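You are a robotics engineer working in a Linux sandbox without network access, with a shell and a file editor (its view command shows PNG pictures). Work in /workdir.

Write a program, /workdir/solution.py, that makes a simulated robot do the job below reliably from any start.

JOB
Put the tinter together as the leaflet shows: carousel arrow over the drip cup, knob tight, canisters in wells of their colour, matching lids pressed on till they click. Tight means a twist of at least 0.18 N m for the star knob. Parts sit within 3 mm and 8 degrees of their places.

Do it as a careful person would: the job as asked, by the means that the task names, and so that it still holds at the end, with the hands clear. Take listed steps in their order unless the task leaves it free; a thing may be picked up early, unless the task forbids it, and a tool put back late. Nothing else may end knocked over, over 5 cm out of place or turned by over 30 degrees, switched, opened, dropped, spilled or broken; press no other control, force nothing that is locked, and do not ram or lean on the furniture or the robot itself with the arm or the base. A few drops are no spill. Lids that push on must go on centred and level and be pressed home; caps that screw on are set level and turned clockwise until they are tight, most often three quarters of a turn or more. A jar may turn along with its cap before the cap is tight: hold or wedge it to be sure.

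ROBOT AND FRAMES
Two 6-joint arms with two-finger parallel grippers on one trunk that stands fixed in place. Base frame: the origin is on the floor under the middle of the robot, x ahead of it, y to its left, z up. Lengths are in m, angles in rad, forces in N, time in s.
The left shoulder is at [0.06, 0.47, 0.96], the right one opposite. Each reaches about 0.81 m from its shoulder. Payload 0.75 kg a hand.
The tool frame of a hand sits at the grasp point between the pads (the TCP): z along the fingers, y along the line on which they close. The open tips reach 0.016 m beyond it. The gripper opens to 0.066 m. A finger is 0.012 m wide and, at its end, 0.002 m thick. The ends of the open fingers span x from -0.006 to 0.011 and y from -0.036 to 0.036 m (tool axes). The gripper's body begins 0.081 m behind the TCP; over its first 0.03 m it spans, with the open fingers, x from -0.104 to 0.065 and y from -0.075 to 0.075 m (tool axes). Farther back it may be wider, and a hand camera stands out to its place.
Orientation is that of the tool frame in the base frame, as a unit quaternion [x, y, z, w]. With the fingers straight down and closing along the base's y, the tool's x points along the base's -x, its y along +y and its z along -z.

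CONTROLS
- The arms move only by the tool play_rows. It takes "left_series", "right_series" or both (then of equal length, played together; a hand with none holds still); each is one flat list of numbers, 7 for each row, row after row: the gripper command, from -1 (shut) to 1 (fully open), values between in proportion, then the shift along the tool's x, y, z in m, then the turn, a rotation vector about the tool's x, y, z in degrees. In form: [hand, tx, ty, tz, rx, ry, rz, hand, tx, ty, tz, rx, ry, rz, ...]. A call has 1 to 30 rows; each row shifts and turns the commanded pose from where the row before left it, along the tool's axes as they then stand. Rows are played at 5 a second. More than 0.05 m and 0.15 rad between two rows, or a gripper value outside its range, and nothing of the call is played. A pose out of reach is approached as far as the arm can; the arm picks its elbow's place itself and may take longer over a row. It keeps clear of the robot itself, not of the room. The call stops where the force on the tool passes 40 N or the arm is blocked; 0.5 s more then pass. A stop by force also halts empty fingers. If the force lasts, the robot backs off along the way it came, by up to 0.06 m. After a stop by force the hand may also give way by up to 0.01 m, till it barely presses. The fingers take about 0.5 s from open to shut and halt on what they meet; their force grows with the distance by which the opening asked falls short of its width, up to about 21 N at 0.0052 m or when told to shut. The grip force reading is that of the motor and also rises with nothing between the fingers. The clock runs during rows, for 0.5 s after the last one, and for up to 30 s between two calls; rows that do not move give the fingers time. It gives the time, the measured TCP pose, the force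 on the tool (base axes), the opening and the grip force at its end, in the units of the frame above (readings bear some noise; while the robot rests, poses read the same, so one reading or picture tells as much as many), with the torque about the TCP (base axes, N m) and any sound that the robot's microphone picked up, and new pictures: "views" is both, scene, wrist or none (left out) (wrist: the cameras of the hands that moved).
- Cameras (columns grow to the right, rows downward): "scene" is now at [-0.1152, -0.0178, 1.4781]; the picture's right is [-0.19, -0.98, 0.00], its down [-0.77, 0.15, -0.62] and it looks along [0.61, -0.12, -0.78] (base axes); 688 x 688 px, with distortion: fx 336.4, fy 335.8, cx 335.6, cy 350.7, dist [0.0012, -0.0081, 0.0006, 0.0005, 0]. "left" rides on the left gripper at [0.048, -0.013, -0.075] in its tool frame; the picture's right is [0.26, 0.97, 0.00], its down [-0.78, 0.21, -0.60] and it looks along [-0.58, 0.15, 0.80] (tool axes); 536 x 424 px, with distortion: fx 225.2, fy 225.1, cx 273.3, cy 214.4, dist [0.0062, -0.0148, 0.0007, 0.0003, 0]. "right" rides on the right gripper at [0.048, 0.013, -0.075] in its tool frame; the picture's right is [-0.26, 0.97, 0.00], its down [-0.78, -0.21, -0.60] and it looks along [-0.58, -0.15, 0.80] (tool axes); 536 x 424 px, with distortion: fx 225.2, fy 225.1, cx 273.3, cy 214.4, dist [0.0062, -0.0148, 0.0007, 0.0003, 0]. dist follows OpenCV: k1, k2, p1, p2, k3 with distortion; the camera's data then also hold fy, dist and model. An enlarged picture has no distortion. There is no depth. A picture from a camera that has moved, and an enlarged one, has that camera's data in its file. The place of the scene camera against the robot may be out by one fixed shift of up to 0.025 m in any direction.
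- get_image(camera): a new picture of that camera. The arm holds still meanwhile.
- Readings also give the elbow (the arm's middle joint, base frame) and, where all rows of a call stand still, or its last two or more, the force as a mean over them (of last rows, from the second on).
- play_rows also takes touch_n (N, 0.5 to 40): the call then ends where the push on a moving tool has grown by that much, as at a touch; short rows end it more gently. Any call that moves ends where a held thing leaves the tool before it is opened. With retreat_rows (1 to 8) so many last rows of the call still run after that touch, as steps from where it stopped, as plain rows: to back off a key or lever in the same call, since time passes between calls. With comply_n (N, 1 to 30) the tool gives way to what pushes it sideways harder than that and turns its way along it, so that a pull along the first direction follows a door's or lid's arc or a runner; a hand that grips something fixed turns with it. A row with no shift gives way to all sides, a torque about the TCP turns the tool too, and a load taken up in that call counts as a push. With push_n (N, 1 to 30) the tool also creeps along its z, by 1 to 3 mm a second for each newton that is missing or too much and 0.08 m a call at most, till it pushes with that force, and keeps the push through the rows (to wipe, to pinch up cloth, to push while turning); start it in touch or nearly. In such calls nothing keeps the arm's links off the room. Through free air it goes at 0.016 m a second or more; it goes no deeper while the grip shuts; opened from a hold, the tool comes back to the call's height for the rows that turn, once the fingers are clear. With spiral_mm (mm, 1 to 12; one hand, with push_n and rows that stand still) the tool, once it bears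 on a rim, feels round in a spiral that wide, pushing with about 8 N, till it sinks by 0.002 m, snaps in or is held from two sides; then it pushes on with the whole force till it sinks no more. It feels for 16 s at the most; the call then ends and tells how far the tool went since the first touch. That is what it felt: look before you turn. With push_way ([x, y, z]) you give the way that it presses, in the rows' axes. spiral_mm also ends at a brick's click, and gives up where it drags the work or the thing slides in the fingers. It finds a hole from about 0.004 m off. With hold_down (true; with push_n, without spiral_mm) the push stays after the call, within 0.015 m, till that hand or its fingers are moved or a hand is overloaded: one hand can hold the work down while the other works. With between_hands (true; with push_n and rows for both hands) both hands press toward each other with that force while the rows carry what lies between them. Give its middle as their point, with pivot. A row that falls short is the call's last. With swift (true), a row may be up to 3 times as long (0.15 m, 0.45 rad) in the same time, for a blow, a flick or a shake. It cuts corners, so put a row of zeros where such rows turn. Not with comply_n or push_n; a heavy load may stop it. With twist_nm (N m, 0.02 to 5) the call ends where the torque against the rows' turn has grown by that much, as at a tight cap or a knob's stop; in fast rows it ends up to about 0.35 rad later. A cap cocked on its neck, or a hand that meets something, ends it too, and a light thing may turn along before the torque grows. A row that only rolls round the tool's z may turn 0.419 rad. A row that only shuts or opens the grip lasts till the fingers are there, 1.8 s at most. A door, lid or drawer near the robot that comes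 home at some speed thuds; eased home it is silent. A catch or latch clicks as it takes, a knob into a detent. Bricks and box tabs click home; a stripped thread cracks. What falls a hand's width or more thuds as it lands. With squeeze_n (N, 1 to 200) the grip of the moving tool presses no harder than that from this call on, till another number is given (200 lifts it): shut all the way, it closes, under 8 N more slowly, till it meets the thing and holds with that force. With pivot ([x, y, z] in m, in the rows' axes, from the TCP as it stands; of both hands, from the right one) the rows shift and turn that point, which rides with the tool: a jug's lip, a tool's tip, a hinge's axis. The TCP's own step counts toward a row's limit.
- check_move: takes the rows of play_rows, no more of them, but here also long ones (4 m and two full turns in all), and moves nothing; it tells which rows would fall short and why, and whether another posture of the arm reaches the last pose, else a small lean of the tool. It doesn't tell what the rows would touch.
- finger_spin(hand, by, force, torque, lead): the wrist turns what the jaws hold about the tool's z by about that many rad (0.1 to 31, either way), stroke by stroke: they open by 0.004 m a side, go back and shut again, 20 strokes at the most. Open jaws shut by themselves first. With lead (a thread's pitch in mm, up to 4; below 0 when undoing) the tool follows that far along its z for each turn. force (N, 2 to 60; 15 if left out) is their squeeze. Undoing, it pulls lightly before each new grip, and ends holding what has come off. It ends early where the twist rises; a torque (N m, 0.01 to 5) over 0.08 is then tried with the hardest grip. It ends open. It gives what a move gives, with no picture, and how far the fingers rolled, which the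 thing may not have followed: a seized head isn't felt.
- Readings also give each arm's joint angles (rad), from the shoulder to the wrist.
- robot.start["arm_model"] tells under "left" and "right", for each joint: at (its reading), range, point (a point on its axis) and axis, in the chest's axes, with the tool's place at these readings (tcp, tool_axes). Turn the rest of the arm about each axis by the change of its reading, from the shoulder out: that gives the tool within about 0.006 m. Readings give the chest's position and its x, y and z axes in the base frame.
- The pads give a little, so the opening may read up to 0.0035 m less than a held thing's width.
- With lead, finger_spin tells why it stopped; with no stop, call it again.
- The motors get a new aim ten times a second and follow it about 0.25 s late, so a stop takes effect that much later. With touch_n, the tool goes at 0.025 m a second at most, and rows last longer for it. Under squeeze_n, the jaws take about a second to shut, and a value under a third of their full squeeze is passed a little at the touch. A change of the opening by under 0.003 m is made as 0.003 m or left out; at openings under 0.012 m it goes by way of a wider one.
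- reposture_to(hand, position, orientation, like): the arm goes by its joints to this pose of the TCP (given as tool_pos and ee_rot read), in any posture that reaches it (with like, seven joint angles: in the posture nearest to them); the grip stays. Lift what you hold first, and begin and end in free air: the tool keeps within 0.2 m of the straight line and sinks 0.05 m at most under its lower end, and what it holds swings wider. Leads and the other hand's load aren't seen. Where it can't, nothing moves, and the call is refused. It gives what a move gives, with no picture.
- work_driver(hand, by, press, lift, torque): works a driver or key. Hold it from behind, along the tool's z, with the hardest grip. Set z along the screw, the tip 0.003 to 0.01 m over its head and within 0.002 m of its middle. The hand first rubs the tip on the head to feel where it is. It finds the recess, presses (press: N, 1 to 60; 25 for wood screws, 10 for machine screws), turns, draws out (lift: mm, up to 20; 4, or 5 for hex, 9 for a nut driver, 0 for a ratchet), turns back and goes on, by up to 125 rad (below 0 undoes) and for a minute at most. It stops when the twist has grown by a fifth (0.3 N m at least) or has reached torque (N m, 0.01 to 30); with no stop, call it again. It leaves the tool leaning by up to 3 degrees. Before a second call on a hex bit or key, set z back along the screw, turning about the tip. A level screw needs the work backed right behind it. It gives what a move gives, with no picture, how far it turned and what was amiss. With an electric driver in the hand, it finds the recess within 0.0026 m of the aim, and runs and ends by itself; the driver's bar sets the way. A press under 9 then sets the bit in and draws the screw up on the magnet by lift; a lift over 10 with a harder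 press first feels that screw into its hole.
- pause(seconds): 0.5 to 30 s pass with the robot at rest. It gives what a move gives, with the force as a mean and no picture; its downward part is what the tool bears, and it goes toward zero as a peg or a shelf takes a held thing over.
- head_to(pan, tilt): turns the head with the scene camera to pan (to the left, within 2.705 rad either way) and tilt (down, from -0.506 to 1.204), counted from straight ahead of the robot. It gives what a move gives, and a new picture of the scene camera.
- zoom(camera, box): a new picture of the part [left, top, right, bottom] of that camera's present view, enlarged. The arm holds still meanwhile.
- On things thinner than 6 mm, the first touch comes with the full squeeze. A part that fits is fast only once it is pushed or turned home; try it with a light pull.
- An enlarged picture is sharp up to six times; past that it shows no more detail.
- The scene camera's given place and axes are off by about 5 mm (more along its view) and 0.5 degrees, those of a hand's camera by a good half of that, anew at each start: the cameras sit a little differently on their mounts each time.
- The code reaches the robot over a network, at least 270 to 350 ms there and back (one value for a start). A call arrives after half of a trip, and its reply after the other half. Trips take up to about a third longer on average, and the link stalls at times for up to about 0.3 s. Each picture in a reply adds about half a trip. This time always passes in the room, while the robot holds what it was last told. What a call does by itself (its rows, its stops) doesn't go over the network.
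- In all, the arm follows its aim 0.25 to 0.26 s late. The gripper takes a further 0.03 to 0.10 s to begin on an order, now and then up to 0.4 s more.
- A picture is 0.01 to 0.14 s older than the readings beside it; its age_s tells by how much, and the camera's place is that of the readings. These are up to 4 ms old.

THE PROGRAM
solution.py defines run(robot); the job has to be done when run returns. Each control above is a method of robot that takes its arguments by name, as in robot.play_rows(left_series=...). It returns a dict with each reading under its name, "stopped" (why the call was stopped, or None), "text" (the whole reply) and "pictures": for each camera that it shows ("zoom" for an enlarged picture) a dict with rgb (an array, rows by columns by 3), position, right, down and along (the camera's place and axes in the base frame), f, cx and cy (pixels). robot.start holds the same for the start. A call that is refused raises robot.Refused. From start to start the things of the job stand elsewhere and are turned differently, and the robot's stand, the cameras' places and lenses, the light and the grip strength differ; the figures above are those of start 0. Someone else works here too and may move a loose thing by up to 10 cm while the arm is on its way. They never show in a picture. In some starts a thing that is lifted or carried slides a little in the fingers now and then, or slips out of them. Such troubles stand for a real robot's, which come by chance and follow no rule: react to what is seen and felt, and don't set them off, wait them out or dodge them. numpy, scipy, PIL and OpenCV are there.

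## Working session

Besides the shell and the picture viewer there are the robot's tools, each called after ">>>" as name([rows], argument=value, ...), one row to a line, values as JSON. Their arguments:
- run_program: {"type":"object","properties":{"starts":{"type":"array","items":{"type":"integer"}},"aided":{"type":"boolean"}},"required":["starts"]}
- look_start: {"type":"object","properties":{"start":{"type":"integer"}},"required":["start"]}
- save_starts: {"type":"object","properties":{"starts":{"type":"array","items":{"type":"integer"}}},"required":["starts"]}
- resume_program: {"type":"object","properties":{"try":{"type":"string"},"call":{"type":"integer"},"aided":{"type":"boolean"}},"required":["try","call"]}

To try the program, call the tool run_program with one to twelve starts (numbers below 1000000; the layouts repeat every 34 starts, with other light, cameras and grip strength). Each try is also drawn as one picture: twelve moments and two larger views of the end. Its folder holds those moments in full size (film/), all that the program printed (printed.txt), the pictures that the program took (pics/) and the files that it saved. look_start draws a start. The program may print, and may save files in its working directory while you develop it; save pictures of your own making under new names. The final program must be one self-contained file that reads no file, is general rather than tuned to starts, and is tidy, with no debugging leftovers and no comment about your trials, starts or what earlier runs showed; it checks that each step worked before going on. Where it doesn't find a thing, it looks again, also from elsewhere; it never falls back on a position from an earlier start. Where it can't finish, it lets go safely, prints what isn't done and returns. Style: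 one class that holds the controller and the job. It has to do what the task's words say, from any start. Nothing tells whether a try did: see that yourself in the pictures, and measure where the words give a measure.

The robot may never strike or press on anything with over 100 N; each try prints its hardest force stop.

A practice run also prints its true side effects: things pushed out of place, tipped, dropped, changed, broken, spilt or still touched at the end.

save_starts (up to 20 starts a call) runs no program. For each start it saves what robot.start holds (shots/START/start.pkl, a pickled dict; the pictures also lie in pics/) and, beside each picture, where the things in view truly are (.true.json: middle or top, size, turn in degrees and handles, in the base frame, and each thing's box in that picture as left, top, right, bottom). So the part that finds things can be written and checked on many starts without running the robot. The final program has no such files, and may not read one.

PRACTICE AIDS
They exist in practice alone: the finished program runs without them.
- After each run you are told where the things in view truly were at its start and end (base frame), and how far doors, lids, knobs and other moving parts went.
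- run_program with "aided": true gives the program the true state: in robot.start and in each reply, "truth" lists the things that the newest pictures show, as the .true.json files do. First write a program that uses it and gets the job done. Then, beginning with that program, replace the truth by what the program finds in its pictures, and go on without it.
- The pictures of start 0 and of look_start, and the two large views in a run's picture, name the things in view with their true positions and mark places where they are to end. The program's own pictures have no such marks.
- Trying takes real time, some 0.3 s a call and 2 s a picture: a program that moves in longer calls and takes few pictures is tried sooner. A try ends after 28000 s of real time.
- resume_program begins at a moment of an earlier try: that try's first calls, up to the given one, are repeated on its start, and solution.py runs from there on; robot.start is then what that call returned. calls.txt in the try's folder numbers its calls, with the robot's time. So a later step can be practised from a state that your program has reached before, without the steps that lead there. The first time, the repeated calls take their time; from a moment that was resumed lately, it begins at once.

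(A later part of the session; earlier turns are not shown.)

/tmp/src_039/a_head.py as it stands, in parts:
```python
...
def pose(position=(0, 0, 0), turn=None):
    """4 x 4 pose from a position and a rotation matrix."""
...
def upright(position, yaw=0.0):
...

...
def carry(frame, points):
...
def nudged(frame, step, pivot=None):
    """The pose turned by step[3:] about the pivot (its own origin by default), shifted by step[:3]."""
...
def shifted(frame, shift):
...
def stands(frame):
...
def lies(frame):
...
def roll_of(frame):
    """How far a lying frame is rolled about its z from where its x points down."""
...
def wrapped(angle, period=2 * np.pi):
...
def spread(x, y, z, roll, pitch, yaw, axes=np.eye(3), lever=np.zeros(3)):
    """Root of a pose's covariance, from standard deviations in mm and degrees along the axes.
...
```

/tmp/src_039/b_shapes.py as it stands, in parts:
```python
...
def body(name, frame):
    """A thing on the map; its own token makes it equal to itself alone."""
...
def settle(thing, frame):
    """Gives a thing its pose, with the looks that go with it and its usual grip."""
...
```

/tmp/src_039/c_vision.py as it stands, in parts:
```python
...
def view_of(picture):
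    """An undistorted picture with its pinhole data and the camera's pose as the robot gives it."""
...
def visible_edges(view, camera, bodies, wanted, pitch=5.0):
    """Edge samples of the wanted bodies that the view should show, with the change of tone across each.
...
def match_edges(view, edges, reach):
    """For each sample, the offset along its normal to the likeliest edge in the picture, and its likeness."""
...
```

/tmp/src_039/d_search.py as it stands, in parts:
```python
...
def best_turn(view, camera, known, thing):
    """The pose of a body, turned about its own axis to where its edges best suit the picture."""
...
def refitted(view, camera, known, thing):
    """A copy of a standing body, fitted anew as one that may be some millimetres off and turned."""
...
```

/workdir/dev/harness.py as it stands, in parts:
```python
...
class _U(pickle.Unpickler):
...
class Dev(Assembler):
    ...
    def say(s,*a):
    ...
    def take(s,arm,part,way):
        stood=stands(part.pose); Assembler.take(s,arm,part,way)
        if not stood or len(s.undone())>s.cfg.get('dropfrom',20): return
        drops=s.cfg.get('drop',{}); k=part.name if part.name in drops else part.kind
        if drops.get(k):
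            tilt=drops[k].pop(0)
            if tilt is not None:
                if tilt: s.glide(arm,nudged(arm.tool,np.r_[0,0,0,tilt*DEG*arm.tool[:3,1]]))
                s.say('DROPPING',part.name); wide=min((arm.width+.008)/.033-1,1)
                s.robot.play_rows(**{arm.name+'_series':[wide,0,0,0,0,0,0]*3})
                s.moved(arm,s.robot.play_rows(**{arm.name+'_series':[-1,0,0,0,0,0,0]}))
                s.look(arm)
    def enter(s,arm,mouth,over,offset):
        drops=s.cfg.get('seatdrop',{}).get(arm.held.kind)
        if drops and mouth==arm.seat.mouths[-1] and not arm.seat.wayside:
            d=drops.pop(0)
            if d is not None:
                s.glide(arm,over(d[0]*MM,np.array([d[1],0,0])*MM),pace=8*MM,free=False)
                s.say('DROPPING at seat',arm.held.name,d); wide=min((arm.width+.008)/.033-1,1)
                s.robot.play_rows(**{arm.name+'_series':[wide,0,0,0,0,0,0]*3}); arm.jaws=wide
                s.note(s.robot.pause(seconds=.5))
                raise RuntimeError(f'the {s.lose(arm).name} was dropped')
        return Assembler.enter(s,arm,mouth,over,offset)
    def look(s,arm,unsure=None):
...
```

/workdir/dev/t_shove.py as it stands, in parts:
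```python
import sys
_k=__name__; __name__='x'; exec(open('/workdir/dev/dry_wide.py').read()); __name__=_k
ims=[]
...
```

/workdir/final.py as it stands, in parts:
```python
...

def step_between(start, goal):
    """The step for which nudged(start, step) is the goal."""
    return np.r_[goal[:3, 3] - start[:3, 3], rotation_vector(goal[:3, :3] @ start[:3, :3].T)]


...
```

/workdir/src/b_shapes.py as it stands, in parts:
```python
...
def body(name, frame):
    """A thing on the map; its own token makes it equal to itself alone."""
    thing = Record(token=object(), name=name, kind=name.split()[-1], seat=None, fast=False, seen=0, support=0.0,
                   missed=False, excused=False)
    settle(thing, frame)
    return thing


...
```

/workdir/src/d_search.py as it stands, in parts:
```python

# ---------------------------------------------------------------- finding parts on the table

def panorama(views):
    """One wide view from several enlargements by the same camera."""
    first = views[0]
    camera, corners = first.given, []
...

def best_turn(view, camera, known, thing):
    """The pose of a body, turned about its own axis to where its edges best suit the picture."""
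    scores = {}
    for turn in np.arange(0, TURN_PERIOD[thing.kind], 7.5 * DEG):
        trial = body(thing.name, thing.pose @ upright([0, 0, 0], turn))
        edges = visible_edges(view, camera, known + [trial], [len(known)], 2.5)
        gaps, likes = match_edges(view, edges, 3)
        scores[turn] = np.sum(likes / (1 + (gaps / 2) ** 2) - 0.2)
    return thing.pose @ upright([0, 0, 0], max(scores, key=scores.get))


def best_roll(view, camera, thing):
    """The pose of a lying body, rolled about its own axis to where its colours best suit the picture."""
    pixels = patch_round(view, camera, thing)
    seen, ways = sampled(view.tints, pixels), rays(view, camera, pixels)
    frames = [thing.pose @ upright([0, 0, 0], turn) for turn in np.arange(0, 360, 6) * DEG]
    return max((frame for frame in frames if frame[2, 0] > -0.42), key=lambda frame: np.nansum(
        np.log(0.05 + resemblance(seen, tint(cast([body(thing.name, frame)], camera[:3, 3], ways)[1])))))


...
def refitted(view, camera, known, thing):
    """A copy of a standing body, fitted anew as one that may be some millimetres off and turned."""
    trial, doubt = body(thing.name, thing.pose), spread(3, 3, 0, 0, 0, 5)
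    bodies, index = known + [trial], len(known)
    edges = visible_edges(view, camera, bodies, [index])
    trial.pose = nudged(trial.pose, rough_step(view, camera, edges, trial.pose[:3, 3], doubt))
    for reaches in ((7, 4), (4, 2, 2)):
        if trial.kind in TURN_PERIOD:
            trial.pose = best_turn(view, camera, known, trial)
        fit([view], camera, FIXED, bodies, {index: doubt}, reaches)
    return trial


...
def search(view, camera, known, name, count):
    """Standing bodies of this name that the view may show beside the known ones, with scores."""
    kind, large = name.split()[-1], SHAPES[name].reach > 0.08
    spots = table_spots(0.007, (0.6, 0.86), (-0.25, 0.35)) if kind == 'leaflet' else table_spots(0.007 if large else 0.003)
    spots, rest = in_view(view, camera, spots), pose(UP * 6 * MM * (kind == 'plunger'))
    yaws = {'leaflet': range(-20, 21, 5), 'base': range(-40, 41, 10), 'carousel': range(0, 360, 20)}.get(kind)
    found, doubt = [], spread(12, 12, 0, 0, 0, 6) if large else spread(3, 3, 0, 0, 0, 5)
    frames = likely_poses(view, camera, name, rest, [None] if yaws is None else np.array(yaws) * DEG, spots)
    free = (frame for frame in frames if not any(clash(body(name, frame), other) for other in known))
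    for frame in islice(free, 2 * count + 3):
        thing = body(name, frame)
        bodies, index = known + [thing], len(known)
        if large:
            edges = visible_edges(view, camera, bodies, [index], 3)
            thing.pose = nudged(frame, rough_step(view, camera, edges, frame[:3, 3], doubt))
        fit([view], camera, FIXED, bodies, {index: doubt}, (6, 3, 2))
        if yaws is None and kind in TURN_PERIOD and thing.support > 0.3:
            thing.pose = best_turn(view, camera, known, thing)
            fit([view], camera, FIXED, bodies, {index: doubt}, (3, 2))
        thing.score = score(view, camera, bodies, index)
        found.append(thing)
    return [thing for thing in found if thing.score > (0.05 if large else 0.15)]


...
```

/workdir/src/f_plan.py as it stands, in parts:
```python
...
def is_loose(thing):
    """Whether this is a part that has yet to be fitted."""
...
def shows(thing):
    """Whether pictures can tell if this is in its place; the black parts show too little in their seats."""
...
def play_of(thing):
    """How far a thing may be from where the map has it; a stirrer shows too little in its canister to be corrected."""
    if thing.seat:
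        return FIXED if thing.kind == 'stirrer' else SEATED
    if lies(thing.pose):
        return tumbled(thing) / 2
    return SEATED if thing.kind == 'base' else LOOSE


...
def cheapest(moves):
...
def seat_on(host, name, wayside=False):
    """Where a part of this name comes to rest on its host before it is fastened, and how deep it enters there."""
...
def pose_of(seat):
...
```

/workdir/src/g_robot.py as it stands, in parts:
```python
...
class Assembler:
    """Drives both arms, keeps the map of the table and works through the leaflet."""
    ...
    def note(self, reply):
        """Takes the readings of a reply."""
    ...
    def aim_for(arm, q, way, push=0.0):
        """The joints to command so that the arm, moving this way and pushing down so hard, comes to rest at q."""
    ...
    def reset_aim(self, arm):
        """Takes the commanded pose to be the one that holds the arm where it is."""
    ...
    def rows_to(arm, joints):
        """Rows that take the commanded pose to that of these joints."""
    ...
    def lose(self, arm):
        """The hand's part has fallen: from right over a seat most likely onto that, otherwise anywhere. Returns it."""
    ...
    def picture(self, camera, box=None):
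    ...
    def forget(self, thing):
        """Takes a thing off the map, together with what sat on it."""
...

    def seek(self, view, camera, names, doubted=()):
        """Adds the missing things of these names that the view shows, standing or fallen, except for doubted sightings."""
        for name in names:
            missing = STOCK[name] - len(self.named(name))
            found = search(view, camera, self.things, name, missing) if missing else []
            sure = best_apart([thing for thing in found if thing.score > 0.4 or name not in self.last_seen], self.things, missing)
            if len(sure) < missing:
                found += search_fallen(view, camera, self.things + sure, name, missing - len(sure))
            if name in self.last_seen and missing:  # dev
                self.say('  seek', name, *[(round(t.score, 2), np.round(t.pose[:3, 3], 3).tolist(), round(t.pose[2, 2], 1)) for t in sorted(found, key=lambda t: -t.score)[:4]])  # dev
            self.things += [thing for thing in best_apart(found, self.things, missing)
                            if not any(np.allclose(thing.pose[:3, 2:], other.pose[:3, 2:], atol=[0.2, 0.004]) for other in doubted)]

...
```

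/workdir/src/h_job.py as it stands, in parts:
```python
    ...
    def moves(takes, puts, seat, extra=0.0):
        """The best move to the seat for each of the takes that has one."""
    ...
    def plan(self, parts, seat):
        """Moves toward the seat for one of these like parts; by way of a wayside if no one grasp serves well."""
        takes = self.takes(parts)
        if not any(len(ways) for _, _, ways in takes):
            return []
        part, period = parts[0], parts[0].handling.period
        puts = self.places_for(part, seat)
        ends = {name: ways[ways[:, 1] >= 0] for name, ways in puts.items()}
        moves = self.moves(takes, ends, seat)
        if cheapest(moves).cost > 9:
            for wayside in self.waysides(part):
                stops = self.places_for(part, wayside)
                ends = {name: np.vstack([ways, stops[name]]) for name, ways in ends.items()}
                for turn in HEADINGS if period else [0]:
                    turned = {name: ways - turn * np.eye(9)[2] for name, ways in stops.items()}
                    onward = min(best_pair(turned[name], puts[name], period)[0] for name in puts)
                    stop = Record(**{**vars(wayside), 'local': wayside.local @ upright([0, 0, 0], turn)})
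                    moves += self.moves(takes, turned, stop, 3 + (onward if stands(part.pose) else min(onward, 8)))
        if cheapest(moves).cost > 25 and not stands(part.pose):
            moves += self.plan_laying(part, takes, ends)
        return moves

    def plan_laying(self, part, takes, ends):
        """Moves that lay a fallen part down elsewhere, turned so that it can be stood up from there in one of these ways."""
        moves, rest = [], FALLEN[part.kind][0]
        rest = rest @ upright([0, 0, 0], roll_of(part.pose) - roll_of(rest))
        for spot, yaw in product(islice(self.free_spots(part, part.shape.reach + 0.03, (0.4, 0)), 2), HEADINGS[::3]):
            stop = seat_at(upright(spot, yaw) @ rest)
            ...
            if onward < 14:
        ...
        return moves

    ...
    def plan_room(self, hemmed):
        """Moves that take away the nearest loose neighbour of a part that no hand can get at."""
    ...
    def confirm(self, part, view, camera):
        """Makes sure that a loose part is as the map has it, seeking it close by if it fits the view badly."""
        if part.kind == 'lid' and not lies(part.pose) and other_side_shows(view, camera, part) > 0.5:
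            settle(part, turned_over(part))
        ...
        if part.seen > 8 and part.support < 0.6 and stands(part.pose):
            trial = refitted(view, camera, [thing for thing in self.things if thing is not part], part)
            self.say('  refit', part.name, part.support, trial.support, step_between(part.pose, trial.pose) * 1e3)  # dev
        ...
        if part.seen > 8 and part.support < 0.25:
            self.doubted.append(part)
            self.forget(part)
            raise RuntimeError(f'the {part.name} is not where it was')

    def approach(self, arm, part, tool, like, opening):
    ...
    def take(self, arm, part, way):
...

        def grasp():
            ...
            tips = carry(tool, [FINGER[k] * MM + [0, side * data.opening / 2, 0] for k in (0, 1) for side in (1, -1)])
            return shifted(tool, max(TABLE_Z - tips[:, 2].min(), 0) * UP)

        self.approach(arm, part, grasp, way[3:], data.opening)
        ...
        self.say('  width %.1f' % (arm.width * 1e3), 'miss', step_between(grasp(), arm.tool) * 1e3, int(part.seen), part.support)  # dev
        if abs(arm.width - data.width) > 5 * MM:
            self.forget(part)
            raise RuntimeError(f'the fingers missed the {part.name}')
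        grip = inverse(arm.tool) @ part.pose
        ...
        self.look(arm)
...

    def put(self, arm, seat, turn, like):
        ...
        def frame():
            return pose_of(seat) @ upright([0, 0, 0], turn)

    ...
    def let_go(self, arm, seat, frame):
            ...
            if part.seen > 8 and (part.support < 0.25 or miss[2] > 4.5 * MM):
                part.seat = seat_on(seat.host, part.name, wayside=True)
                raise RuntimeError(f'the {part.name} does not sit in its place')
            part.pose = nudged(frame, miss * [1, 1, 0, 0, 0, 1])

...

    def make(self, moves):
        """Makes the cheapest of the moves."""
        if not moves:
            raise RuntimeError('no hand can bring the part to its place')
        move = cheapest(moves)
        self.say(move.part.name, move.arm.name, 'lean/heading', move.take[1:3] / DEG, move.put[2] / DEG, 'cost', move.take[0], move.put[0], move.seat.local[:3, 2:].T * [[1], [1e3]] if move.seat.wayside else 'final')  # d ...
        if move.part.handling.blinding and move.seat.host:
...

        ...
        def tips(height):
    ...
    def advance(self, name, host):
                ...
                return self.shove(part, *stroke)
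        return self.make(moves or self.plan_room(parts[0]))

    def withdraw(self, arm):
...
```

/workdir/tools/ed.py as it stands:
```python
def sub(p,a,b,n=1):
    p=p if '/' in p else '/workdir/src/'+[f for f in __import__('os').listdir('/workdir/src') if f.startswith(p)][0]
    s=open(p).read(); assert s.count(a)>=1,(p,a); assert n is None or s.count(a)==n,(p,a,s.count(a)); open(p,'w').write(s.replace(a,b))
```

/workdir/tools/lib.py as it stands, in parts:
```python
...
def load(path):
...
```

```bash
cd /workdir && cat dev/replay.py; cat > dev/t_barrel.py <<'E'
"""Scores of all turns of a loose canister in the looks before it is taken."""
import sys
exec(open('/workdir/dev/harness.py').read())
def looks(run):
    with open('/workdir/runs/%s/looks.pkl'%run,'rb') as f:
        while True:
            try: yield _U(f).load()
            except EOFError: return
def scores(view,camera,known,thing):
    out=[]
    for turn in np.arange(0,360,7.5)*DEG:
        trial=body(thing.name,thing.pose@upright([0,0,0],turn))
        e=visible_edges(view,camera,known+[trial],[len(known)],2.5); g,l=match_edges(view,e,3)
        out.append(np.sum(l/(1+(g/2)**2)-.2))
    return np.array(out)
if __name__=='__main__':
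  for run in sys.argv[1:]:
    for n,name,unsure,things,arms in looks(run):
        arm=[a for a in arms if a.name==name][0]
        if arm.held: continue
        c=[t for t in things if t.kind=='canister' and is_loose(t) and np.linalg.norm(carry(t.pose,[0,0,.067])-carry(arm.tool,PAD))<.056]
        p=glob.glob('/workdir/runs/%s/pics/%03d_%s.png'%(run,n,name))
        if not c or not p or unsure: continue
        for t in things: settle(t,t.pose)
        j=Assembler.__new__(Dev); j.things=things; j.arms=arms; j.picture=lambda name:view_of(load(p[0][:-4])); j.looked=lambda *a:None
        view,cam=Assembler.look(j,arm); t=c[0]; t0=time.time()
        s=scores(view,cam,[o for o in things if o is not t],t); k=s.argmax(); ang=np.abs(wrapped(np.arange(48)*7.5*DEG))
        far=s[ang>25*DEG]
        print(run,n,t.name,'z%.1f'%t.pose[2,2],'h%.0f'%(1e3*np.linalg.norm(carry(t.pose,[0,0,.067])-carry(arm.tool,PAD))),int(t.seen),'%.2f'%t.support,'best %.0f'%(wrapped(k*7.5*DEG)/DEG),'s0 %.0f near %.0f far %.0f med %.0f'%(s[0],s[ang<25*DEG].max(),far.max(),np.median(s)),'%.1fs'%(time.time()-t0),flush=True)
E
python dev/t_barrel.py 041_start2 040_start0 038_start232 038_start233 038_start231 2>&1 | tail -70
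```

```text
"""Offline access to the looks of a dev run."""
exec(open('/workdir/dev/harness.py').read())
def pics_of(run):
    fs=sorted((f[:-4] for f in glob.glob(run+'/pics/*.png') if not f.split('/')[-1].startswith('000')),key=lambda f:int(f.split('/')[-1].split('_')[0]))
    calls=[e[0] for e in pickle.load(open(run+'/log.pkl','rb'))[0] if e[1] in('get_image','zoom')]
    return dict(zip(calls,fs[-len(calls):]))
class Fake:
    def __init__(s): s.n=0; s.last={'time_s':0}
    def get_image(s,camera): return {'pictures':{camera:s.pic}}
def looks(run,wanted=None):
    run='/workdir/runs/'+run; pics=pics_of(run); f=open(run+'/looks.pkl','rb')
    while True:
        try: n,name,unsure,things,arms=_U(f).load()
        except EOFError: return
        if wanted is None or n in wanted:
            job=Assembler.__new__(Assembler); job.robot=Fake(); job.looked=lambda *a:None; job.say=lambda *a:None
            job.things,job.arms,job.last_seen,job.doubted=things,arms,{},[]
            job.robot.pic=load(pics[n]); job.file=pics[n]
            yield n,job,[a for a in arms if a.name==name][0],unsure
041_start2 489 blue canister z-0.0 h203 0 0.00 best 0 s0 0 near 0 far 0 med 0 0.0s
041_start2 491 blue canister z-0.0 h199 0 0.00 best 0 s0 0 near 0 far 0 med 0 0.0s
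041_start2 547 blue canister z1.0 h175 10 0.00 best 97 s0 -4 near -4 far -4 med -5 0.1s
038_start232 429 green canister z0.0 h282 10 1.00 best 128 s0 11 near 11 far 11 med 11 0.1s
038_start232 567 blue canister z1.0 h596 0 0.00 best 0 s0 0 near 0 far 0 med 0 0.0s
038_start232 569 blue canister z1.0 h594 0 0.00 best 0 s0 0 near 0 far 0 med 0 0.0s
038_start231 382 red canister z1.0 h230 0 0.00 best 0 s0 0 near 0 far 0 med -2 0.1s
038_start231 444 yellow canister z1.0 h553 0 0.00 best 0 s0 0 near 0 far 0 med 0 0.0s
```

```bash
cd /workdir && cat > dev/t_barrel.py <<'E'
"""Scores of all turns of a loose canister in the looks before it is taken."""
import sys
exec(open('/workdir/dev/replay.py').read())
def scores(view,camera,known,thing):
    out=[]
    for turn in np.arange(0,360,7.5)*DEG:
        trial=body(thing.name,thing.pose@upright([0,0,0],turn))
        e=visible_edges(view,camera,known+[trial],[len(known)],2.5); g,l=match_edges(view,e,3)
        out.append(np.sum(l/(1+(g/2)**2)-.2))
    return np.array(out)
if __name__=='__main__':
  for run in sys.argv[1:]:
    for n,j,arm,unsure in looks(run):
        if arm.held or unsure: continue
        things=j.things
        c=[t for t in things if t.kind=='canister' and is_loose(t) and np.linalg.norm(carry(t.pose,[0,0,.067])-carry(arm.tool,PAD))<.056]
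        if not c: continue
        for t in things: settle(t,t.pose)
        view,cam=Assembler.look(j,arm); t=c[0]; t0=time.time()
        s=scores(view,cam,[o for o in things if o is not t],t); k=s.argmax(); ang=np.abs(wrapped(np.arange(48)*7.5*DEG))
        far=s[ang>25*DEG]
        print(run[4:],n,t.name[:3],'z%.1f'%t.pose[2,2],'h%.0f'%(1e3*np.linalg.norm(carry(t.pose,[0,0,.067])-carry(arm.tool,PAD))),int(t.seen),'%.2f'%t.support,'best %.0f'%(wrapped(k*7.5*DEG)/DEG),'near %+.0f far %+.0f med %.0f'%(s[ang<25*DEG].max()-np.median(s),far.max()-np.median(s),np.median(s)),flush=True)
E
python dev/t_barrel.py 041_start2 040_start0 038_start232 038_start233 038_start231 2>&1 | tail -90
```

```text
start2 335 gre z1.0 h45 107 0.85 best 0 near +24 far +6 med 87
start2 337 gre z1.0 h22 127 0.87 best 0 near +26 far +7 med 99
start2 363 red z1.0 h46 103 0.91 best 0 near +27 far +5 med 93
start2 365 red z1.0 h22 124 0.90 best 0 near +29 far +7 med 113
start2 391 blu z1.0 h45 110 0.88 best 0 near +30 far +5 med 91
start2 393 blu z1.0 h23 131 0.90 best 0 near +29 far +8 med 111
start2 409 yel z1.0 h45 110 0.82 best 0 near +25 far +7 med 92
start2 411 yel z1.0 h22 128 0.87 best 0 near +28 far +8 med 107
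start2 438 blu z0.0 h46 158 0.84 best 0 near +41 far +14 med 106
start2 440 blu z0.0 h22 168 0.85 best 0 near +39 far +10 med 112
start2 467 blu z1.0 h46 106 0.84 best 0 near +18 far +6 med 86
start2 469 blu z1.0 h23 124 0.85 best 0 near +20 far +7 med 101
start2 489 blu z-0.0 h45 135 0.67 best -135 near +9 far +33 med 108
start2 491 blu z0.0 h21 149 0.75 best -135 near +6 far +37 med 134
start2 517 blu z0.0 h47 159 0.62 best -135 near +6 far +28 med 91
start2 519 blu z0.0 h22 168 0.51 best -135 near +0 far +21 med 71
start2 545 blu z1.0 h47 107 0.75 best -135 near +2 far +26 med 91
start2 547 blu z1.0 h23 128 0.74 best -135 near +5 far +26 med 103
start2 580 blu z1.0 h45 109 0.15 best -128 near +3 far +19 med 2
start0 15 gre z1.0 h40 115 0.86 best 0 near +30 far +3 med 91
start0 17 gre z1.0 h23 136 0.90 best 0 near +37 far +8 med 105
start0 42 gre z1.0 h43 105 0.93 best 0 near +21 far +5 med 97
start0 44 gre z1.0 h22 122 0.93 best 0 near +19 far +4 med 116
start0 66 gre z1.0 h39 105 0.93 best 0 near +20 far +11 med 96
start0 68 gre z1.0 h23 121 0.92 best 0 near +25 far +9 med 110
start0 198 red z1.0 h54 3 0.67 best 0 near +7 far +4 med -4
start232 329 gre z1.0 h44 104 0.82 best 0 near +24 far +7 med 85
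start232 331 gre z1.0 h22 124 0.81 best 0 near +28 far +8 med 95
start232 349 red z1.0 h45 104 0.87 best 0 near +22 far +7 med 91
start232 351 red z1.0 h22 123 0.88 best 0 near +22 far +8 med 108
start232 381 blu z1.0 h45 110 0.85 best 0 near +22 far +7 med 88
start232 383 blu z1.0 h23 128 0.87 best 0 near +33 far +9 med 103
start232 400 yel z1.0 h45 102 0.84 best 0 near +26 far +6 med 82
start232 402 yel z1.0 h23 117 0.88 best 0 near +28 far +7 med 91
start232 427 gre z0.0 h43 126 0.77 best -22 near +18 far +17 med 85
start232 429 gre z0.0 h23 147 0.69 best 60 near +18 far +20 med 93
start232 452 gre z0.0 h47 148 0.79 best 0 near +28 far +18 med 91
start232 454 gre z0.0 h22 161 0.81 best 0 near +31 far +15 med 101
start232 481 gre z1.0 h46 104 0.85 best 0 near +21 far +6 med 87
start232 483 gre z1.0 h23 123 0.86 best 0 near +26 far +8 med 91
start232 509 blu z0.0 h44 144 0.70 best -30 near +12 far +13 med 101
start232 511 blu z0.0 h21 161 0.73 best 0 near +13 far +6 med 117
start232 538 blu z0.0 h46 145 0.81 best 0 near +21 far +15 med 97
start232 540 blu z0.0 h23 159 0.82 best 0 near +33 far +13 med 103
start232 567 blu z1.0 h45 104 0.89 best 0 near +23 far +5 med 91
start232 569 blu z1.0 h23 121 0.89 best 0 near +27 far +8 med 99
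start233 43 gre z1.0 h41 113 0.82 best 0 near +28 far +4 med 86
start233 45 gre z1.0 h23 121 0.91 best 0 near +19 far +7 med 108
start233 321 gre z1.0 h45 109 0.84 best 0 near +26 far +4 med 82
start233 323 gre z1.0 h27 126 0.88 best 0 near +28 far +5 med 99
start233 339 red z1.0 h43 107 0.83 best 0 near +23 far +4 med 79
start233 341 red z1.0 h21 121 0.83 best 0 near +25 far +8 med 92
start233 366 blu z1.0 h43 108 0.79 best 0 near +24 far +8 med 76
start233 368 blu z1.0 h21 125 0.82 best 0 near +24 far +11 med 82
start233 392 yel z1.0 h46 108 0.86 best 0 near +23 far +5 med 83
start233 394 yel z1.0 h23 125 0.81 best 0 near +26 far +7 med 89
start231 51 yel z1.0 h46 113 0.88 best 0 near +27 far +4 med 91
start231 53 yel z1.0 h22 135 0.83 best 0 near +35 far +8 med 101
start231 332 gre z1.0 h44 115 0.90 best 0 near +23 far +6 med 88
start231 334 gre z1.0 h21 135 0.81 best 0 near +28 far +8 med 103
start231 355 gre z1.0 h44 112 0.91 best 0 near +24 far +6 med 89
start231 357 gre z1.0 h23 128 0.84 best 0 near +24 far +7 med 95
start231 382 red z1.0 h46 111 0.86 best 0 near +22 far +7 med 88
start231 384 red z1.0 h22 130 0.79 best 0 near +25 far +9 med 95
start231 410 blu z1.0 h44 114 0.84 best 0 near +22 far +7 med 90
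start231 412 blu z1.0 h23 133 0.83 best 0 near +25 far +8 med 97
start231 442 yel z1.0 h46 112 0.90 best 0 near +27 far +8 med 91
start231 444 yel z1.0 h23 134 0.87 best 0 near +35 far +10 med 100
```

```bash
cd /workdir && python - <<'E'
exec(open('tools/ed.py').read())
sub('a_','''def step_between(start, goal):''','''def spun(frame, angle):
    """The pose turned about its own z."""
    return frame @ upright([0, 0, 0], angle)


def step_between(start, goal):''')
sub('d_','''def best_turn(view, camera, known, thing):
    """The pose of a body, turned about its own axis to where its edges best suit the picture."""
''','''def best_turn(view, camera, known, thing, trust=0):
    """The turn about its own axis at which a body's edges best suit the picture; trust counts in favour of small ones."""
''')
sub('d_','''thing.pose @ upright([0, 0, 0], turn))
        edges''','''spun(thing.pose, turn))
        edges''')
sub('d_','''        scores[turn] = np.sum(likes / (1 + (gaps / 2) ** 2) - 0.2)
    return thing.pose @ upright([0, 0, 0], max(scores, key=scores.get))
''','''        scores[wrapped(turn)] = np.sum(likes / (1 + (gaps / 2) ** 2) - 0.2) + trust * (abs(wrapped(turn)) < SMALL_TURN)
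    return max(scores, key=scores.get)
''')
sub('d_','''[thing.pose @ upright([0, 0, 0], turn) for turn''','''[spun(thing.pose, turn) for turn''')
sub('d_','''trial.pose = best_turn(view, camera, known, trial)''','''trial.pose = spun(trial.pose, best_turn(view, camera, known, trial))''')
sub('d_','''thing.pose = best_turn(view, camera, known, thing)''','''thing.pose = spun(thing.pose, best_turn(view, camera, known, thing))''')
sub('d_','''# ---------------------------------------------------------------- finding parts on the table
''','''# ---------------------------------------------------------------- finding parts on the table

SMALL_TURN = 25 * DEG

''')
sub('d_','''    """A copy of a standing body, fitted anew as one that may be some millimetres off and turned."""
    trial, doubt = body(thing.name, thing.pose), spread(3, 3, 0, 0, 0, 5)
''','''    """A copy of a standing body, fitted anew as one that may be some millimetres off and turned, or perched on its seat."""
    trial, doubt = body(thing.name, thing.pose), spread(3, 3, 4, 3, 3, 5) if thing.seat else spread(3, 3, 0, 0, 0, 5)
''')
sub('b_','''seen=0, support=0.0,
                   missed''','''seen=0, support=0.0,
                   score=0.0, missed''')
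sub('f_','''    """How far a thing may be from where the map has it; a stirrer shows too little in its canister to be corrected."""
    if thing.seat:
''','''    """How far a thing may be from where the map has it; a stirrer shows too little in its canister to be corrected."""
    if thing.seat and thing.seat.wayside and thing.kind != 'plunger' and shows(thing):
        return UNSURE
    if thing.seat:
''')
sub('h_',"""stop = Record(**{**vars(wayside), 'local': wayside.local @ upright([0, 0, 0], turn)})""","""stop = Record(**{**vars(wayside), 'local': spun(wayside.local, turn)})""")
sub('h_',"""rest = rest @ upright([0, 0, 0], roll_of(part.pose) - roll_of(rest))""","""rest = spun(rest, roll_of(part.pose) - roll_of(rest))""")
sub('h_',"""return pose_of(seat) @ upright([0, 0, 0], turn)""","""return spun(pose_of(seat), turn)""")
sub('h_','''        if part.kind == 'lid' and not lies(part.pose) and other''','''        others, before = [thing for thing in self.things if thing is not part], part.pose
        if part.kind == 'lid' and not lies(part.pose) and other''')
sub('h_','''refitted(view, camera, [thing for thing in self.things if thing is not part], part)''','''refitted(view, camera, others, part)''')
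sub('h_','''            self.doubted.append(part)
            self.forget(part)
            raise RuntimeError(f'the {part.name} is not where it was')
''','''            self.doubt(part)
            raise RuntimeError(f'the {part.name} is not where it was')
        if part.kind == 'canister' and abs(turn := best_turn(view, camera, others, part, trust=10)) > SMALL_TURN:
            part.pose = spun(part.pose, turn)
        if np.linalg.norm(step_between(before, part.pose)[3:]) > SMALL_TURN:
            raise RuntimeError(f'the {part.name} is turned another way')
''')
sub('g_','''    def seek(self, view''','''    def doubt(self, thing):
        """Takes a sighting off the map; only a hand's camera can bring it back."""
        self.doubted.append(thing)
        self.forget(thing)

    def seek(self, view''')
sub('h_','''            return shifted(tool, max(TABLE_Z - tips[:, 2].min(), 0) * UP)
''','''            floor = part.pose[2, 3] + 2.5 * MM if part.seat else TABLE_Z
            return shifted(tool, max(floor - tips[:, 2].min(), 0) * UP)
''')
sub('h_','''        if abs(arm.width - data.width) > 5 * MM:
            self.forget(part)
            raise''','''        if arm.width < data.width - 5 * MM:
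            self.forget(part)
        if abs(arm.width - data.width) > 5 * MM:
            raise''')
sub('h_','''                part.seat = seat_on(seat.host, part.name, wayside=True)
                raise RuntimeError(f'the {part.name} does not sit''','''                part.pose, part.seat = nudged(frame, miss), seat_on(seat.host, part.name, wayside=True)
                raise RuntimeError(f'the {part.name} does not sit''')
sub('h_','''        return self.make(moves or self.plan_room(parts[0]))
''','''        moves = moves or self.plan_room(parts[0])
        if not moves:
            if name in self.last_seen:
                self.doubt(min(parts, key=lambda part: part.score))
            raise RuntimeError(f'no hand can bring the {name} to its place')
        return self.make(cheapest(moves))
''')
sub('h_','''    def make(self, moves):
        """Makes the cheapest of the moves."""
        if not moves:
            raise RuntimeError('no hand can bring the part to its place')
        move = cheapest(moves)
''','''    def make(self, move):
''')
s=open('dev/harness.py').read()
s=s.replace('''        stood=stands(part.pose); Assembler.take(s,arm,part,way)
''','''        stood=stands(part.pose); s.pending=None; Assembler.take(s,arm,part,way)
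        slips=s.cfg.get('slips',{}).get(part.kind)
        if slips and stood: s.pending=slips.pop(0)
''',1)
s=s.replace('''    def enter(s,arm,mouth,over,offset):
''','''    pending=None
    def swing(s,arm,q):
        if not arm.held or s.pending is None: return Assembler.swing(s,arm,q)
        if s.pending>1: s.pending-=1; return Assembler.swing(s,arm,q)
        share,s.pending=s.pending,None; q1=arm.joints+share*(q-arm.joints)
        if share>.3: Assembler.swing(s,arm,arm.joints+(share-.15)*(q-arm.joints))
        path=np.linspace(arm.joints,q1,int(np.abs(q1-arm.joints).max()/.05)+2)[1:]
        rows=[r for p in path for r in s.rows_to(arm,s.aim_for(arm,p,q1-arm.joints))]; arm.jaws=wide=min((arm.width+.008)/.033-1,1)
        rows[-1][0]=wide; s.say('DROPPING',arm.held.name,arm.held.pose[:3,3]*1e3)
        s.note(s.robot.play_rows(**{arm.name+'_series':[float(v) for r in rows+[[wide,0,0,0,0,0,0]]*3 for v in r]})); s.reset_aim(arm)
        raise RuntimeError(f'the {s.lose(arm).name} was dropped')
    def enter(s,arm,mouth,over,offset):
''',1)
open('dev/harness.py','w').write(s)
E
grep -n "make\b\|make(" dev/*.py | cut -c1-200; grep -n "upright(\[0, 0, 0\]" src/*.py
```

```text
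dev/dry_wide.py:32:            c=clone(j); c.robot=None; n0=len(j.mv); mk=j.make; got=[]
dev/dry_wide.py:33:            def make(moves): got.append(j.things.index(cheapest(moves).part)); mk(moves)
dev/dry_wide.py:34:            j.make=make; j.advance(*j.undone([STEPS[k]])[0]); del j.make
src/a_head.py:79:    return frame @ upright([0, 0, 0], angle)
```

```bash
cd /workdir && python - <<'E'
exec(open('tools/ed.py').read())
sub('d_','''    scores = {}
    for turn in np.arange(0, TURN_PERIOD[thing.kind], 7.5 * DEG):
''','''    scores, period = {}, TURN_PERIOD[thing.kind]
    for turn in wrapped(np.arange(0, period, 7.5 * DEG), period):
''')
sub('d_','''scores[wrapped(turn)] = np.sum(likes / (1 + (gaps / 2) ** 2) - 0.2) + trust * (abs(wrapped(turn)) < SMALL_TURN)''','''scores[turn] = np.sum(likes / (1 + (gaps / 2) ** 2) - 0.2) + trust * (abs(turn) < SMALL_TURN)''')
sub('/workdir/dev/dry_wide.py','def make(moves): got.append(j.things.index(cheapest(moves).part)); mk(moves)','def make(move): got.append(j.things.index(move.part)); mk(move)')
E
cat > dev/cfg.json <<'E'
{"until":20,
"starts":{
"1":{"seatdrop":{"spacer":[[12,0]],"knob":[[10,0]],"canister":[[20,0],null,[22,4]],"stirrer":[[78,0],null,[40,0]],"lid":[[30,0],null,[50,0]],"plunger":[[62,0],null,[30,0]]}},
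"10":{"loose":1,"slips":{"cup":[1.4],"canister":[null,0.9,null,1.5],"stirrer":[null,0.9],"lid":[null,null,1.4],"plunger":[null,null,1.3]}},
"11":{"loose":1,"slips":{"spacer":[1.4],"canister":[1.3,null,null,0.9],"stirrer":[1.5],"lid":[0.9,null,1.7],"plunger":[null,0.9]}}
}}
E
python dev/dry.py 10 2>&1 | tail -3
```

```text
10 runs/009_start112
The tinter is assembled.
   moves 27 swings 194 tight travels 0 high 3 67s [('red lid', 3.6, 'way'), ('blue lid', 2.0, 'way'), ('stirrer', 1.5, 'way'), ('carousel', 7.4, 'final'), ('stroke70', 1.7, 'final'), ('green canister', 1.2, 'way'), ('green lid', 1.8, 'way'), ('plunger', 2.3, 'way')]
```

>>> run_program(starts=[1,10,11])

```text
start 1: the program ran to its end; ended at 846 s after 545 calls; force stops 0; side effects: none; picture: runs/042_start1/film.png
truly, at the start (base frame, m): drip cup middle [0.355, 0.323, 0.756], turned -115.0 degrees; tinter carousel middle [0.455, 0.137, 0.757], turned -88.0 degrees; brass spacer middle [0.516, 0.339, 0.744], turned -116.0 degrees; red tint canister middle [0.4, -0.405, 0.777], turned 2.0 degrees; tint stirrer middle [0.645, -0.259, 0.794], turned -10.0 degrees; pump plunger middle [0.726, -0.272, 0.799], turned -73.0 degrees; yellow tint canister middle [0.314, -0.153, 0.777], turned 31.0 degrees; tint stirrer middle [0.624, -0.334, 0.794], turned -9.0 degrees; pump plunger middle [0.741, -0.319, 0.799], turned -73.0 degrees; blue tint canister middle [0.337, -0.488, 0.777], turned -13.0 degrees; tint stirrer middle [0.634, -0.422, 0.794], turned -15.0 degrees; pump plunger middle [0.755, -0.367, 0.799], turned -73.0 degrees; green tint canister middle [0.425, -0.217, 0.777], turned -5.0 degrees; tint stirrer middle [0.717, -0.496, 0.794], turned 18.0 degrees;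 pump plunger middle [0.769, -0.415, 0.799], turned -73.0 degrees; star knob middle [0.708, 0.273, 0.754], turned -52.0 degrees
truly, at the end (base frame, m): drip cup middle [0.449, -0.11, 0.764], turned -98.0 degrees; tinter carousel middle [0.54, -0.11, 0.827], turned -90.0 degrees; brass spacer middle [0.54, -0.109, 0.848], turned -173.0 degrees; red tint canister middle [0.4, -0.405, 0.777], turned 2.0 degrees; tint stirrer middle [0.645, -0.259, 0.794], turned -10.0 degrees; pump plunger middle [0.726, -0.272, 0.799], turned -73.0 degrees; yellow tint canister middle [0.314, -0.153, 0.777], turned 31.0 degrees; tint stirrer middle [0.624, -0.334, 0.794], turned -9.0 degrees; pump plunger middle [0.741, -0.319, 0.799], turned -73.0 degrees; blue tint canister middle [0.337, -0.488, 0.777], turned -13.0 degrees; tint stirrer middle [0.634, -0.422, 0.794], turned -15.0 degrees; pump plunger middle [0.755, -0.367, 0.799], turned -73.0 degrees; green tint canister middle [0.419, -0.61, 0.777], turned 0.0 degrees; tint stirrer middle [0.717, -0.496, 0.794], turned 18.0 degrees; pump plunger middle [0.769, -0.415, 0.799], turned -73.0 degrees; star knob middle [0.598, -0.167, 0.831], turned -166.0 degrees
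Trouble: the spacer was dropped.
Trouble: the knob was dropped.
Trouble: the fingers missed the knob.
Trouble: the knob is not to be seen.
Trouble: the knob is not to be seen.
Trouble: the knob is not to be seen.
Trouble: the knob is not to be seen.
Trouble: the knob is not to be seen.
Trouble: the knob is not to be seen.
Trouble: the knob is not to be seen.
Trouble: the knob is not to be seen.
Trouble: the knob is not to be seen.
Giving up: the knob step could not be finished.
Not done: knob on the base, green canister on the carousel, red canister on the carousel, blue canister on the carousel, yellow canister on the carousel, stirrer on the green canister, stirrer on the red canister, stirrer on the blue canister, stirrer on the yellow canister, green lid on the green canister, red lid on the red canister, blue lid on the blue canister, yellow lid on the yellow canister, plunger on the green canister, plunger on the red canister, plunger on the blue canister, plunger on the yellow canister

start 10: the program ran to its end; ended at 1844 s after 1036 calls; force stops 1, the hardest at 43 N; side effects: none; picture: runs/042_start10/film.png
truly, at the start (base frame, m): drip cup middle [0.408, 0.421, 0.756], turned -90.0 degrees; tinter carousel middle [0.568, 0.243, 0.757], turned -94.0 degrees; brass spacer middle [0.488, 0.444, 0.744], turned -104.0 degrees; red tint canister middle [0.35, -0.302, 0.777], turned -12.0 degrees; tint stirrer middle [0.645, -0.102, 0.794], turned 33.0 degrees; pump plunger middle [0.695, -0.19, 0.799], turned -79.0 degrees; yellow tint canister middle [0.396, -0.107, 0.777], turned -11.0 degrees; tint stirrer middle [0.59, -0.248, 0.794], turned -5.0 degrees; pump plunger middle [0.705, -0.239, 0.799], turned -79.0 degrees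; blue tint canister middle [0.346, -0.384, 0.777], turned 10.0 degrees; tint stirrer middle [0.626, -0.324, 0.794], turned -4.0 degrees; pump plunger middle [0.715, -0.288, 0.799], turned -79.0 degrees; green tint canister middle [0.38, -0.186, 0.777], turned -9.0 degrees; tint stirrer middle [0.622, -0.382, 0.794], turned -2.0 degrees; pump plunger middle [0.725, -0.337, 0.799], turned -79.0 degrees; star knob middle [0.616, 0.4, 0.754], turned -78.0 degrees
truly, at the end (base frame, m): drip cup middle [0.45, -0.01, 0.764], turned 175.0 degrees; tinter carousel middle [0.541, -0.01, 0.827], turned -91.0 degrees; brass spacer middle [0.54, -0.01, 0.849], turned -102.0 degrees; red tint canister middle [0.49, 0.041, 0.853], turned 134.0 degrees; tint stirrer middle [0.551, 0.062, 0.756], turned -133.0 degrees; pump plunger middle [0.695, -0.19, 0.799], turned -79.0 degrees; yellow tint canister middle [0.488, -0.061, 0.853], turned -135.0 degrees; tint stirrer middle [0.582, 0.031, 0.874], turned 37.0 degrees; pump plunger middle [0.705, -0.239, 0.799], turned -79.0 degrees; blue tint canister middle [0.59, -0.062, 0.853], turned -45.0 degrees; tint stirrer middle [0.582, -0.052, 0.874], turned 16.0 degrees; pump plunger middle [0.715, -0.288, 0.799], turned -79.0 degrees; green tint canister middle [0.591, 0.04, 0.853], turned 44.0 degrees; tint stirrer middle [0.496, -0.053, 0.874], turned -66.0 degrees; pump plunger middle [0.725, -0.337, 0.799], turned -79.0 degrees; star knob middle [0.54, -0.01, 0.874], turned -91.0 degrees
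Trouble: the cup was dropped.
Trouble: the green canister was dropped.
Trouble: the red canister is not where it was.
342 t525 STOP stopped in row 5 (right hand): the held thing left the tool; the commanded pose is now the
Trouble: the yellow canister slipped out of the fingers.
Trouble: the green canister was dropped.
Trouble: the left arm was held up: None.
Trouble: the left arm has no free way.
Trouble: the left arm has no free way.
Trouble: the left arm has no free way.
Trouble: the left arm has no free way.
Trouble: the left arm has no free way.
Trouble: the left arm has no free way.
Trouble: the left arm has no free way.
549 t1010 STOP stopped in row 1 (left hand): the force on the tool passed its limit at 43 N (the readings
Trouble: the yellow canister is turned another way.
Trouble: the yellow canister is not where it was.
Trouble: the yellow canister is turned another way.
Trouble: the stirrer seems to have been moved.
Trouble: the stirrer was dropped.
Trouble: the stirrer is not where it was.
Trouble: the stirrer is not to be seen.
Trouble: the stirrer is not to be seen.
Trouble: the stirrer is not to be seen.
Trouble: the stirrer is not to be seen.
Trouble: the stirrer is not to be seen.
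Trouble: the stirrer is not to be seen.
Trouble: the stirrer is not to be seen.
Trouble: the stirrer is not to be seen.
Trouble: the stirrer is not to be seen.
Trouble: the stirrer is not to be seen.
Trouble: the stirrer is not to be seen.
Trouble: the stirrer is not to be seen.
Trouble: the stirrer is not to be seen.
Trouble: the stirrer is not to be seen.
Giving up: the stirrer step could not be finished.
Not done: stirrer on the red canister, green lid on the green canister, red lid on the red canister, blue lid on the blue canister, yellow lid on the yellow canister, plunger on the green canister, plunger on the red canister, plunger on the blue canister, plunger on the yellow canister

start 11: the program ran to its end; ended at 1116 s after 585 calls; force stops 0; side effects: none; picture: runs/042_start11/film.png
truly, at the start (base frame, m): drip cup middle [0.442, 0.334, 0.756], turned -60.0 degrees; tinter carousel middle [0.515, 0.104, 0.757], turned -98.0 degrees; brass spacer middle [0.518, 0.357, 0.744], turned -95.0 degrees; red tint canister middle [0.416, -0.419, 0.777], turned -7.0 degrees; tint stirrer middle [0.612, -0.25, 0.794], turned -2.0 degrees; pump plunger middle [0.747, -0.259, 0.799], turned -101.0 degrees; yellow tint canister middle [0.39, -0.24, 0.777], turned -10.0 degrees; tint stirrer middle [0.608, -0.346, 0.794], turned 0.0 degrees; pump plunger middle [0.738, -0.308, 0.799], turned -101.0 degrees; blue tint canister middle [0.318, -0.49, 0.777], turned -12.0 degrees; tint stirrer middle [0.649, -0.428, 0.794], turned 0.0 degrees; pump plunger middle [0.728, -0.358, 0.799], turned -101.0 degrees; green tint canister middle [0.286, -0.223, 0.777], turned 35.0 degrees; tint stirrer middle [0.598, -0.52, 0.794], turned 26.0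 degrees; pump plunger middle [0.719, -0.407, 0.799], turned -101.0 degrees; star knob middle [0.701, 0.309, 0.754], turned -71.0 degrees
truly, at the end (base frame, m): drip cup middle [0.451, -0.11, 0.764], turned -70.0 degrees; tinter carousel middle [0.54, -0.11, 0.827], turned -91.0 degrees; brass spacer middle [0.54, -0.11, 0.848], turned -162.0 degrees; red tint canister middle [0.491, -0.06, 0.853], turned 135.0 degrees; tint stirrer middle [0.612, -0.25, 0.794], turned -2.0 degrees; pump plunger middle [0.747, -0.259, 0.799], turned -101.0 degrees; yellow tint canister middle [0.212, -0.181, 0.759], turned 122.0 degrees; tint stirrer middle [0.608, -0.346, 0.794], turned 0.0 degrees; pump plunger middle [0.738, -0.308, 0.799], turned -101.0 degrees; blue tint canister middle [0.591, -0.162, 0.853], turned -45.0 degrees; tint stirrer middle [0.649, -0.428, 0.794], turned 0.0 degrees; pump plunger middle [0.728, -0.358, 0.799], turned -101.0 degrees; green tint canister middle [0.586, -0.064, 0.859], turned 27.0 degrees; tint stirrer middle [0.598, -0.52, 0.794], turned 26.0 degrees; pump plunger middle [0.719, -0.407, 0.799], turned -101.0 degrees; star knob middle [0.54, -0.11, 0.874], turned 159.0 degrees
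Trouble: the blue lid was dropped.
Trouble: the spacer was dropped.
Trouble: a pose is out of reach.
Trouble: the green canister seems to have been moved.
Trouble: the yellow canister was dropped.
Trouble: no hand can bring the yellow canister to its place.
440 t684 STOP stopped (right hand): the held thing left the tool; the commanded pose is now the measured
Trouble: the blue canister slipped out of the fingers.
Trouble: no hand can bring the yellow canister to its place.
Trouble: no hand can bring the yellow canister to its place.
Trouble: no hand can bring the yellow canister to its place.
Trouble: no hand can bring the yellow canister to its place.
Trouble: no hand can bring the yellow canister to its place.
Trouble: no hand can bring the yellow canister to its place.
Trouble: no hand can bring the yellow canister to its place.
Trouble: no hand can bring the yellow canister to its place.
Trouble: no hand can bring the yellow canister to its place.
Trouble: no hand can bring the yellow canister to its place.
Trouble: no hand can bring the yellow canister to its place.
Trouble: no hand can bring the yellow canister to its place.
Giving up: the canister step could not be finished.
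Not done: yellow canister on the carousel, stirrer on the green canister, stirrer on the red canister, stirrer on the blue canister, stirrer on the yellow canister, green lid on the green canister, red lid on the red canister, blue lid on the blue canister, yellow lid on the yellow canister, plunger on the green canister, plunger on the red canister, plunger on the blue canister, plunger on the yellow canister
```

```bash
cd /workdir && grep -v "  survey\|   look\|  above\|  seen" runs/042_start10/trace.txt | cut -c1-220 | awk '($1>=395 && $1<=600) || /REFUSED/' | grep -v checkpoint | head -70
```

```text
400 t623   seek green canister (np.float64(0.56), [0.386, 0.235, 0.763], np.float64(0.0)) (np.float64(0.56), [0.386, 0.235, 0.763], np.float64(0.0))
400 t623   seek stirrer
400 t623 red canister right lean/heading [40.0 240.0] 240.00 cost 1.66 1.64 final
400 t623   travel 0.05 0 0
408 t642   width 44.9 miss [2.2 0.0 -0.0 1.0 -5.4 -2.5] 121 0.86
411 t644   travel 0.05 0.13 0.20
420 t661   PECK red canister 10.60 0 [-0.2 -0.9 5.0]
426 t668   left [0.6 -0.3 0.7 -1.6 3.6 1.3] 103 0.85
426 t668 green canister left lean/heading [-120.0 250.0] 250.00 cost 1.13 1.24 [-0.9 -0.5 0.0 452.0 189.9 763.0]
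426 t668   travel 0.05 0.04 0
430 t692   travel 0.05 0 0
440 t708   width 45.2 miss [0.3 -0.3 0.5 -0.9 -1.8 2.1] 151 0.85
443 t711   travel 0.05 0 0
453 t723   left [0.2 0.9 -0.0 -1.8 4.4 -4.8] 115 0.85
453 t723 green canister left lean/heading [50.0 70.0] 70.00 cost 1.41 1.62 [0.0 0.0 1.0 300.0 171.0 740.0]
453 t723   travel 0.05 0.04 0.13
464 t750   width 45.2 miss [1.5 -1.1 1.9 -4.3 -4.3 4.5] 174 0.74
467 t753   travel 0.05 0.08 0.08
480 t770   left [0.3 -0.1 0.5 -0.0 -2.9 2.7] 109 0.87
480 t770 green canister left lean/heading [30.0 290.0] 290.00 cost 1.83 3.42 final
480 t770   travel 0.05 0.08 0.08
490 t786   width 45.2 miss [-0.2 -0.1 1.1 0.1 -6.5 3.1] 130 0.89
493 t788   travel 0.05 0.13 0.20
502 t804   PECK green canister 10.60 0 [1.3 1.2 5.1]
508 t812   left [0.9 1.0 0.8 1.9 1.9 -1.3] 106 0.84
508 t812 shove yellow canister left [5.5 -45.0 140.0] [414.5 -1.6 740.0] [369.5 -79.6 740.0]
508 t812   travel 0.05 0.13 0.04
513 t829 MISHAP the left arm was held up: None
515 t832   travel 0.05 0.04 0
522 t839   seek stirrer
522 t839 shove yellow canister left [5.1 40.0 320.0] [406.3 -1.3 740.0] [390.6 -89.9 740.0]
522 t839 MISHAP the left arm has no free way
525 t839   seek stirrer
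525 t839 shove yellow canister left [6.9 -45.0 140.0] [413.8 -1.9 740.0] [368.8 -79.9 740.0]
525 t839 MISHAP the left arm has no free way
528 t839   seek stirrer
528 t839 shove yellow canister left [6.6 40.0 320.0] [406.2 -1.3 740.0] [390.6 -89.9 740.0]
528 t839 MISHAP the left arm has no free way
531 t839   seek stirrer
531 t839 shove yellow canister left [8.4 -45.0 140.0] [413.7 -1.9 740.0] [368.7 -79.8 740.0]
531 t839 MISHAP the left arm has no free way
534 t839   seek stirrer
534 t839 shove yellow canister left [8.1 40.0 320.0] [406.1 -1.2 740.0] [390.5 -89.9 740.0]
534 t839 MISHAP the left arm has no free way
537 t839   seek stirrer
537 t839 shove yellow canister left [9.8 -45.0 140.0] [413.6 -1.9 740.0] [368.6 -79.8 740.0]
537 t839 MISHAP the left arm has no free way
540 t839   seek stirrer (np.float64(0.16), [0.578, -0.239, 0.74], np.float64(1.0))
540 t839 shove yellow canister left [9.6 40.0 320.0] [406.1 -1.2 740.0] [390.4 -89.8 740.0]
540 t839 MISHAP the left arm has no free way
543 t839 shove yellow canister left [7.9 30.0 310.0] [407.6 -0.9 740.0] [391.9 -89.5 740.0]
543 t839   travel 0.05 0 0.20
549 t1010 STOP stopped in row 1 (left hand): the force on the tool passed its limit at 43 N (the readings are from after the stop); the commanded pose is now the measured one
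550 t1010 MISHAP the yellow canister is turned another way
552 t1014   travel 0.05 0.08 0
560 t1023 shove yellow canister left [6.2 40.0 330.0] [404.4 0.0 740.0] [388.8 -88.6 740.0]
560 t1023   travel 0.05 0 0.13
566 t1041 MISHAP the yellow canister is not where it was
568 t1044   travel 0.05 0.08 0.04
576 t1053   seek yellow canister (np.float64(0.23), [0.375, -0.075, 0.763], np.float64(-0.0)) (np.float64(0.1), [0.413, -0.001, 0.763], np.float64(0.0))
576 t1053 shove yellow canister left [2.0 30.0 320.0] [391.7 15.4 740.0] [376.0 -73.2 740.0]
576 t1053   travel 0.05 0.04 0.08
582 t1074 MISHAP the yellow canister is turned another way
584 t1078   travel 0.05 0.08 0
590 t1084 shove yellow canister left [2.3 30.0 330.0] [390.9 15.7 740.0] [406.6 -72.9 740.0]
590 t1084   travel 0.05 0 0.13
   REFUSED reposture_to {'hand': 'left', 'position': [0.399, -0.147, 0.948], 'like': [1.063, 0.731, 0.0, 1.247, 2.112, 0.022, 2.048], 'orientation': [0.832, -0.023, 0.274, 0.482]}
   REFUSED reposture_to {'hand': 'left', 'position': [0.298, -0.16, 0.933], 'like': [1.06, 0.729, 0.0, 1.254, 1.338, 0.543, 1.462], 'orientation': [-0.55, 0.651, -0.369, -0.372]}
```

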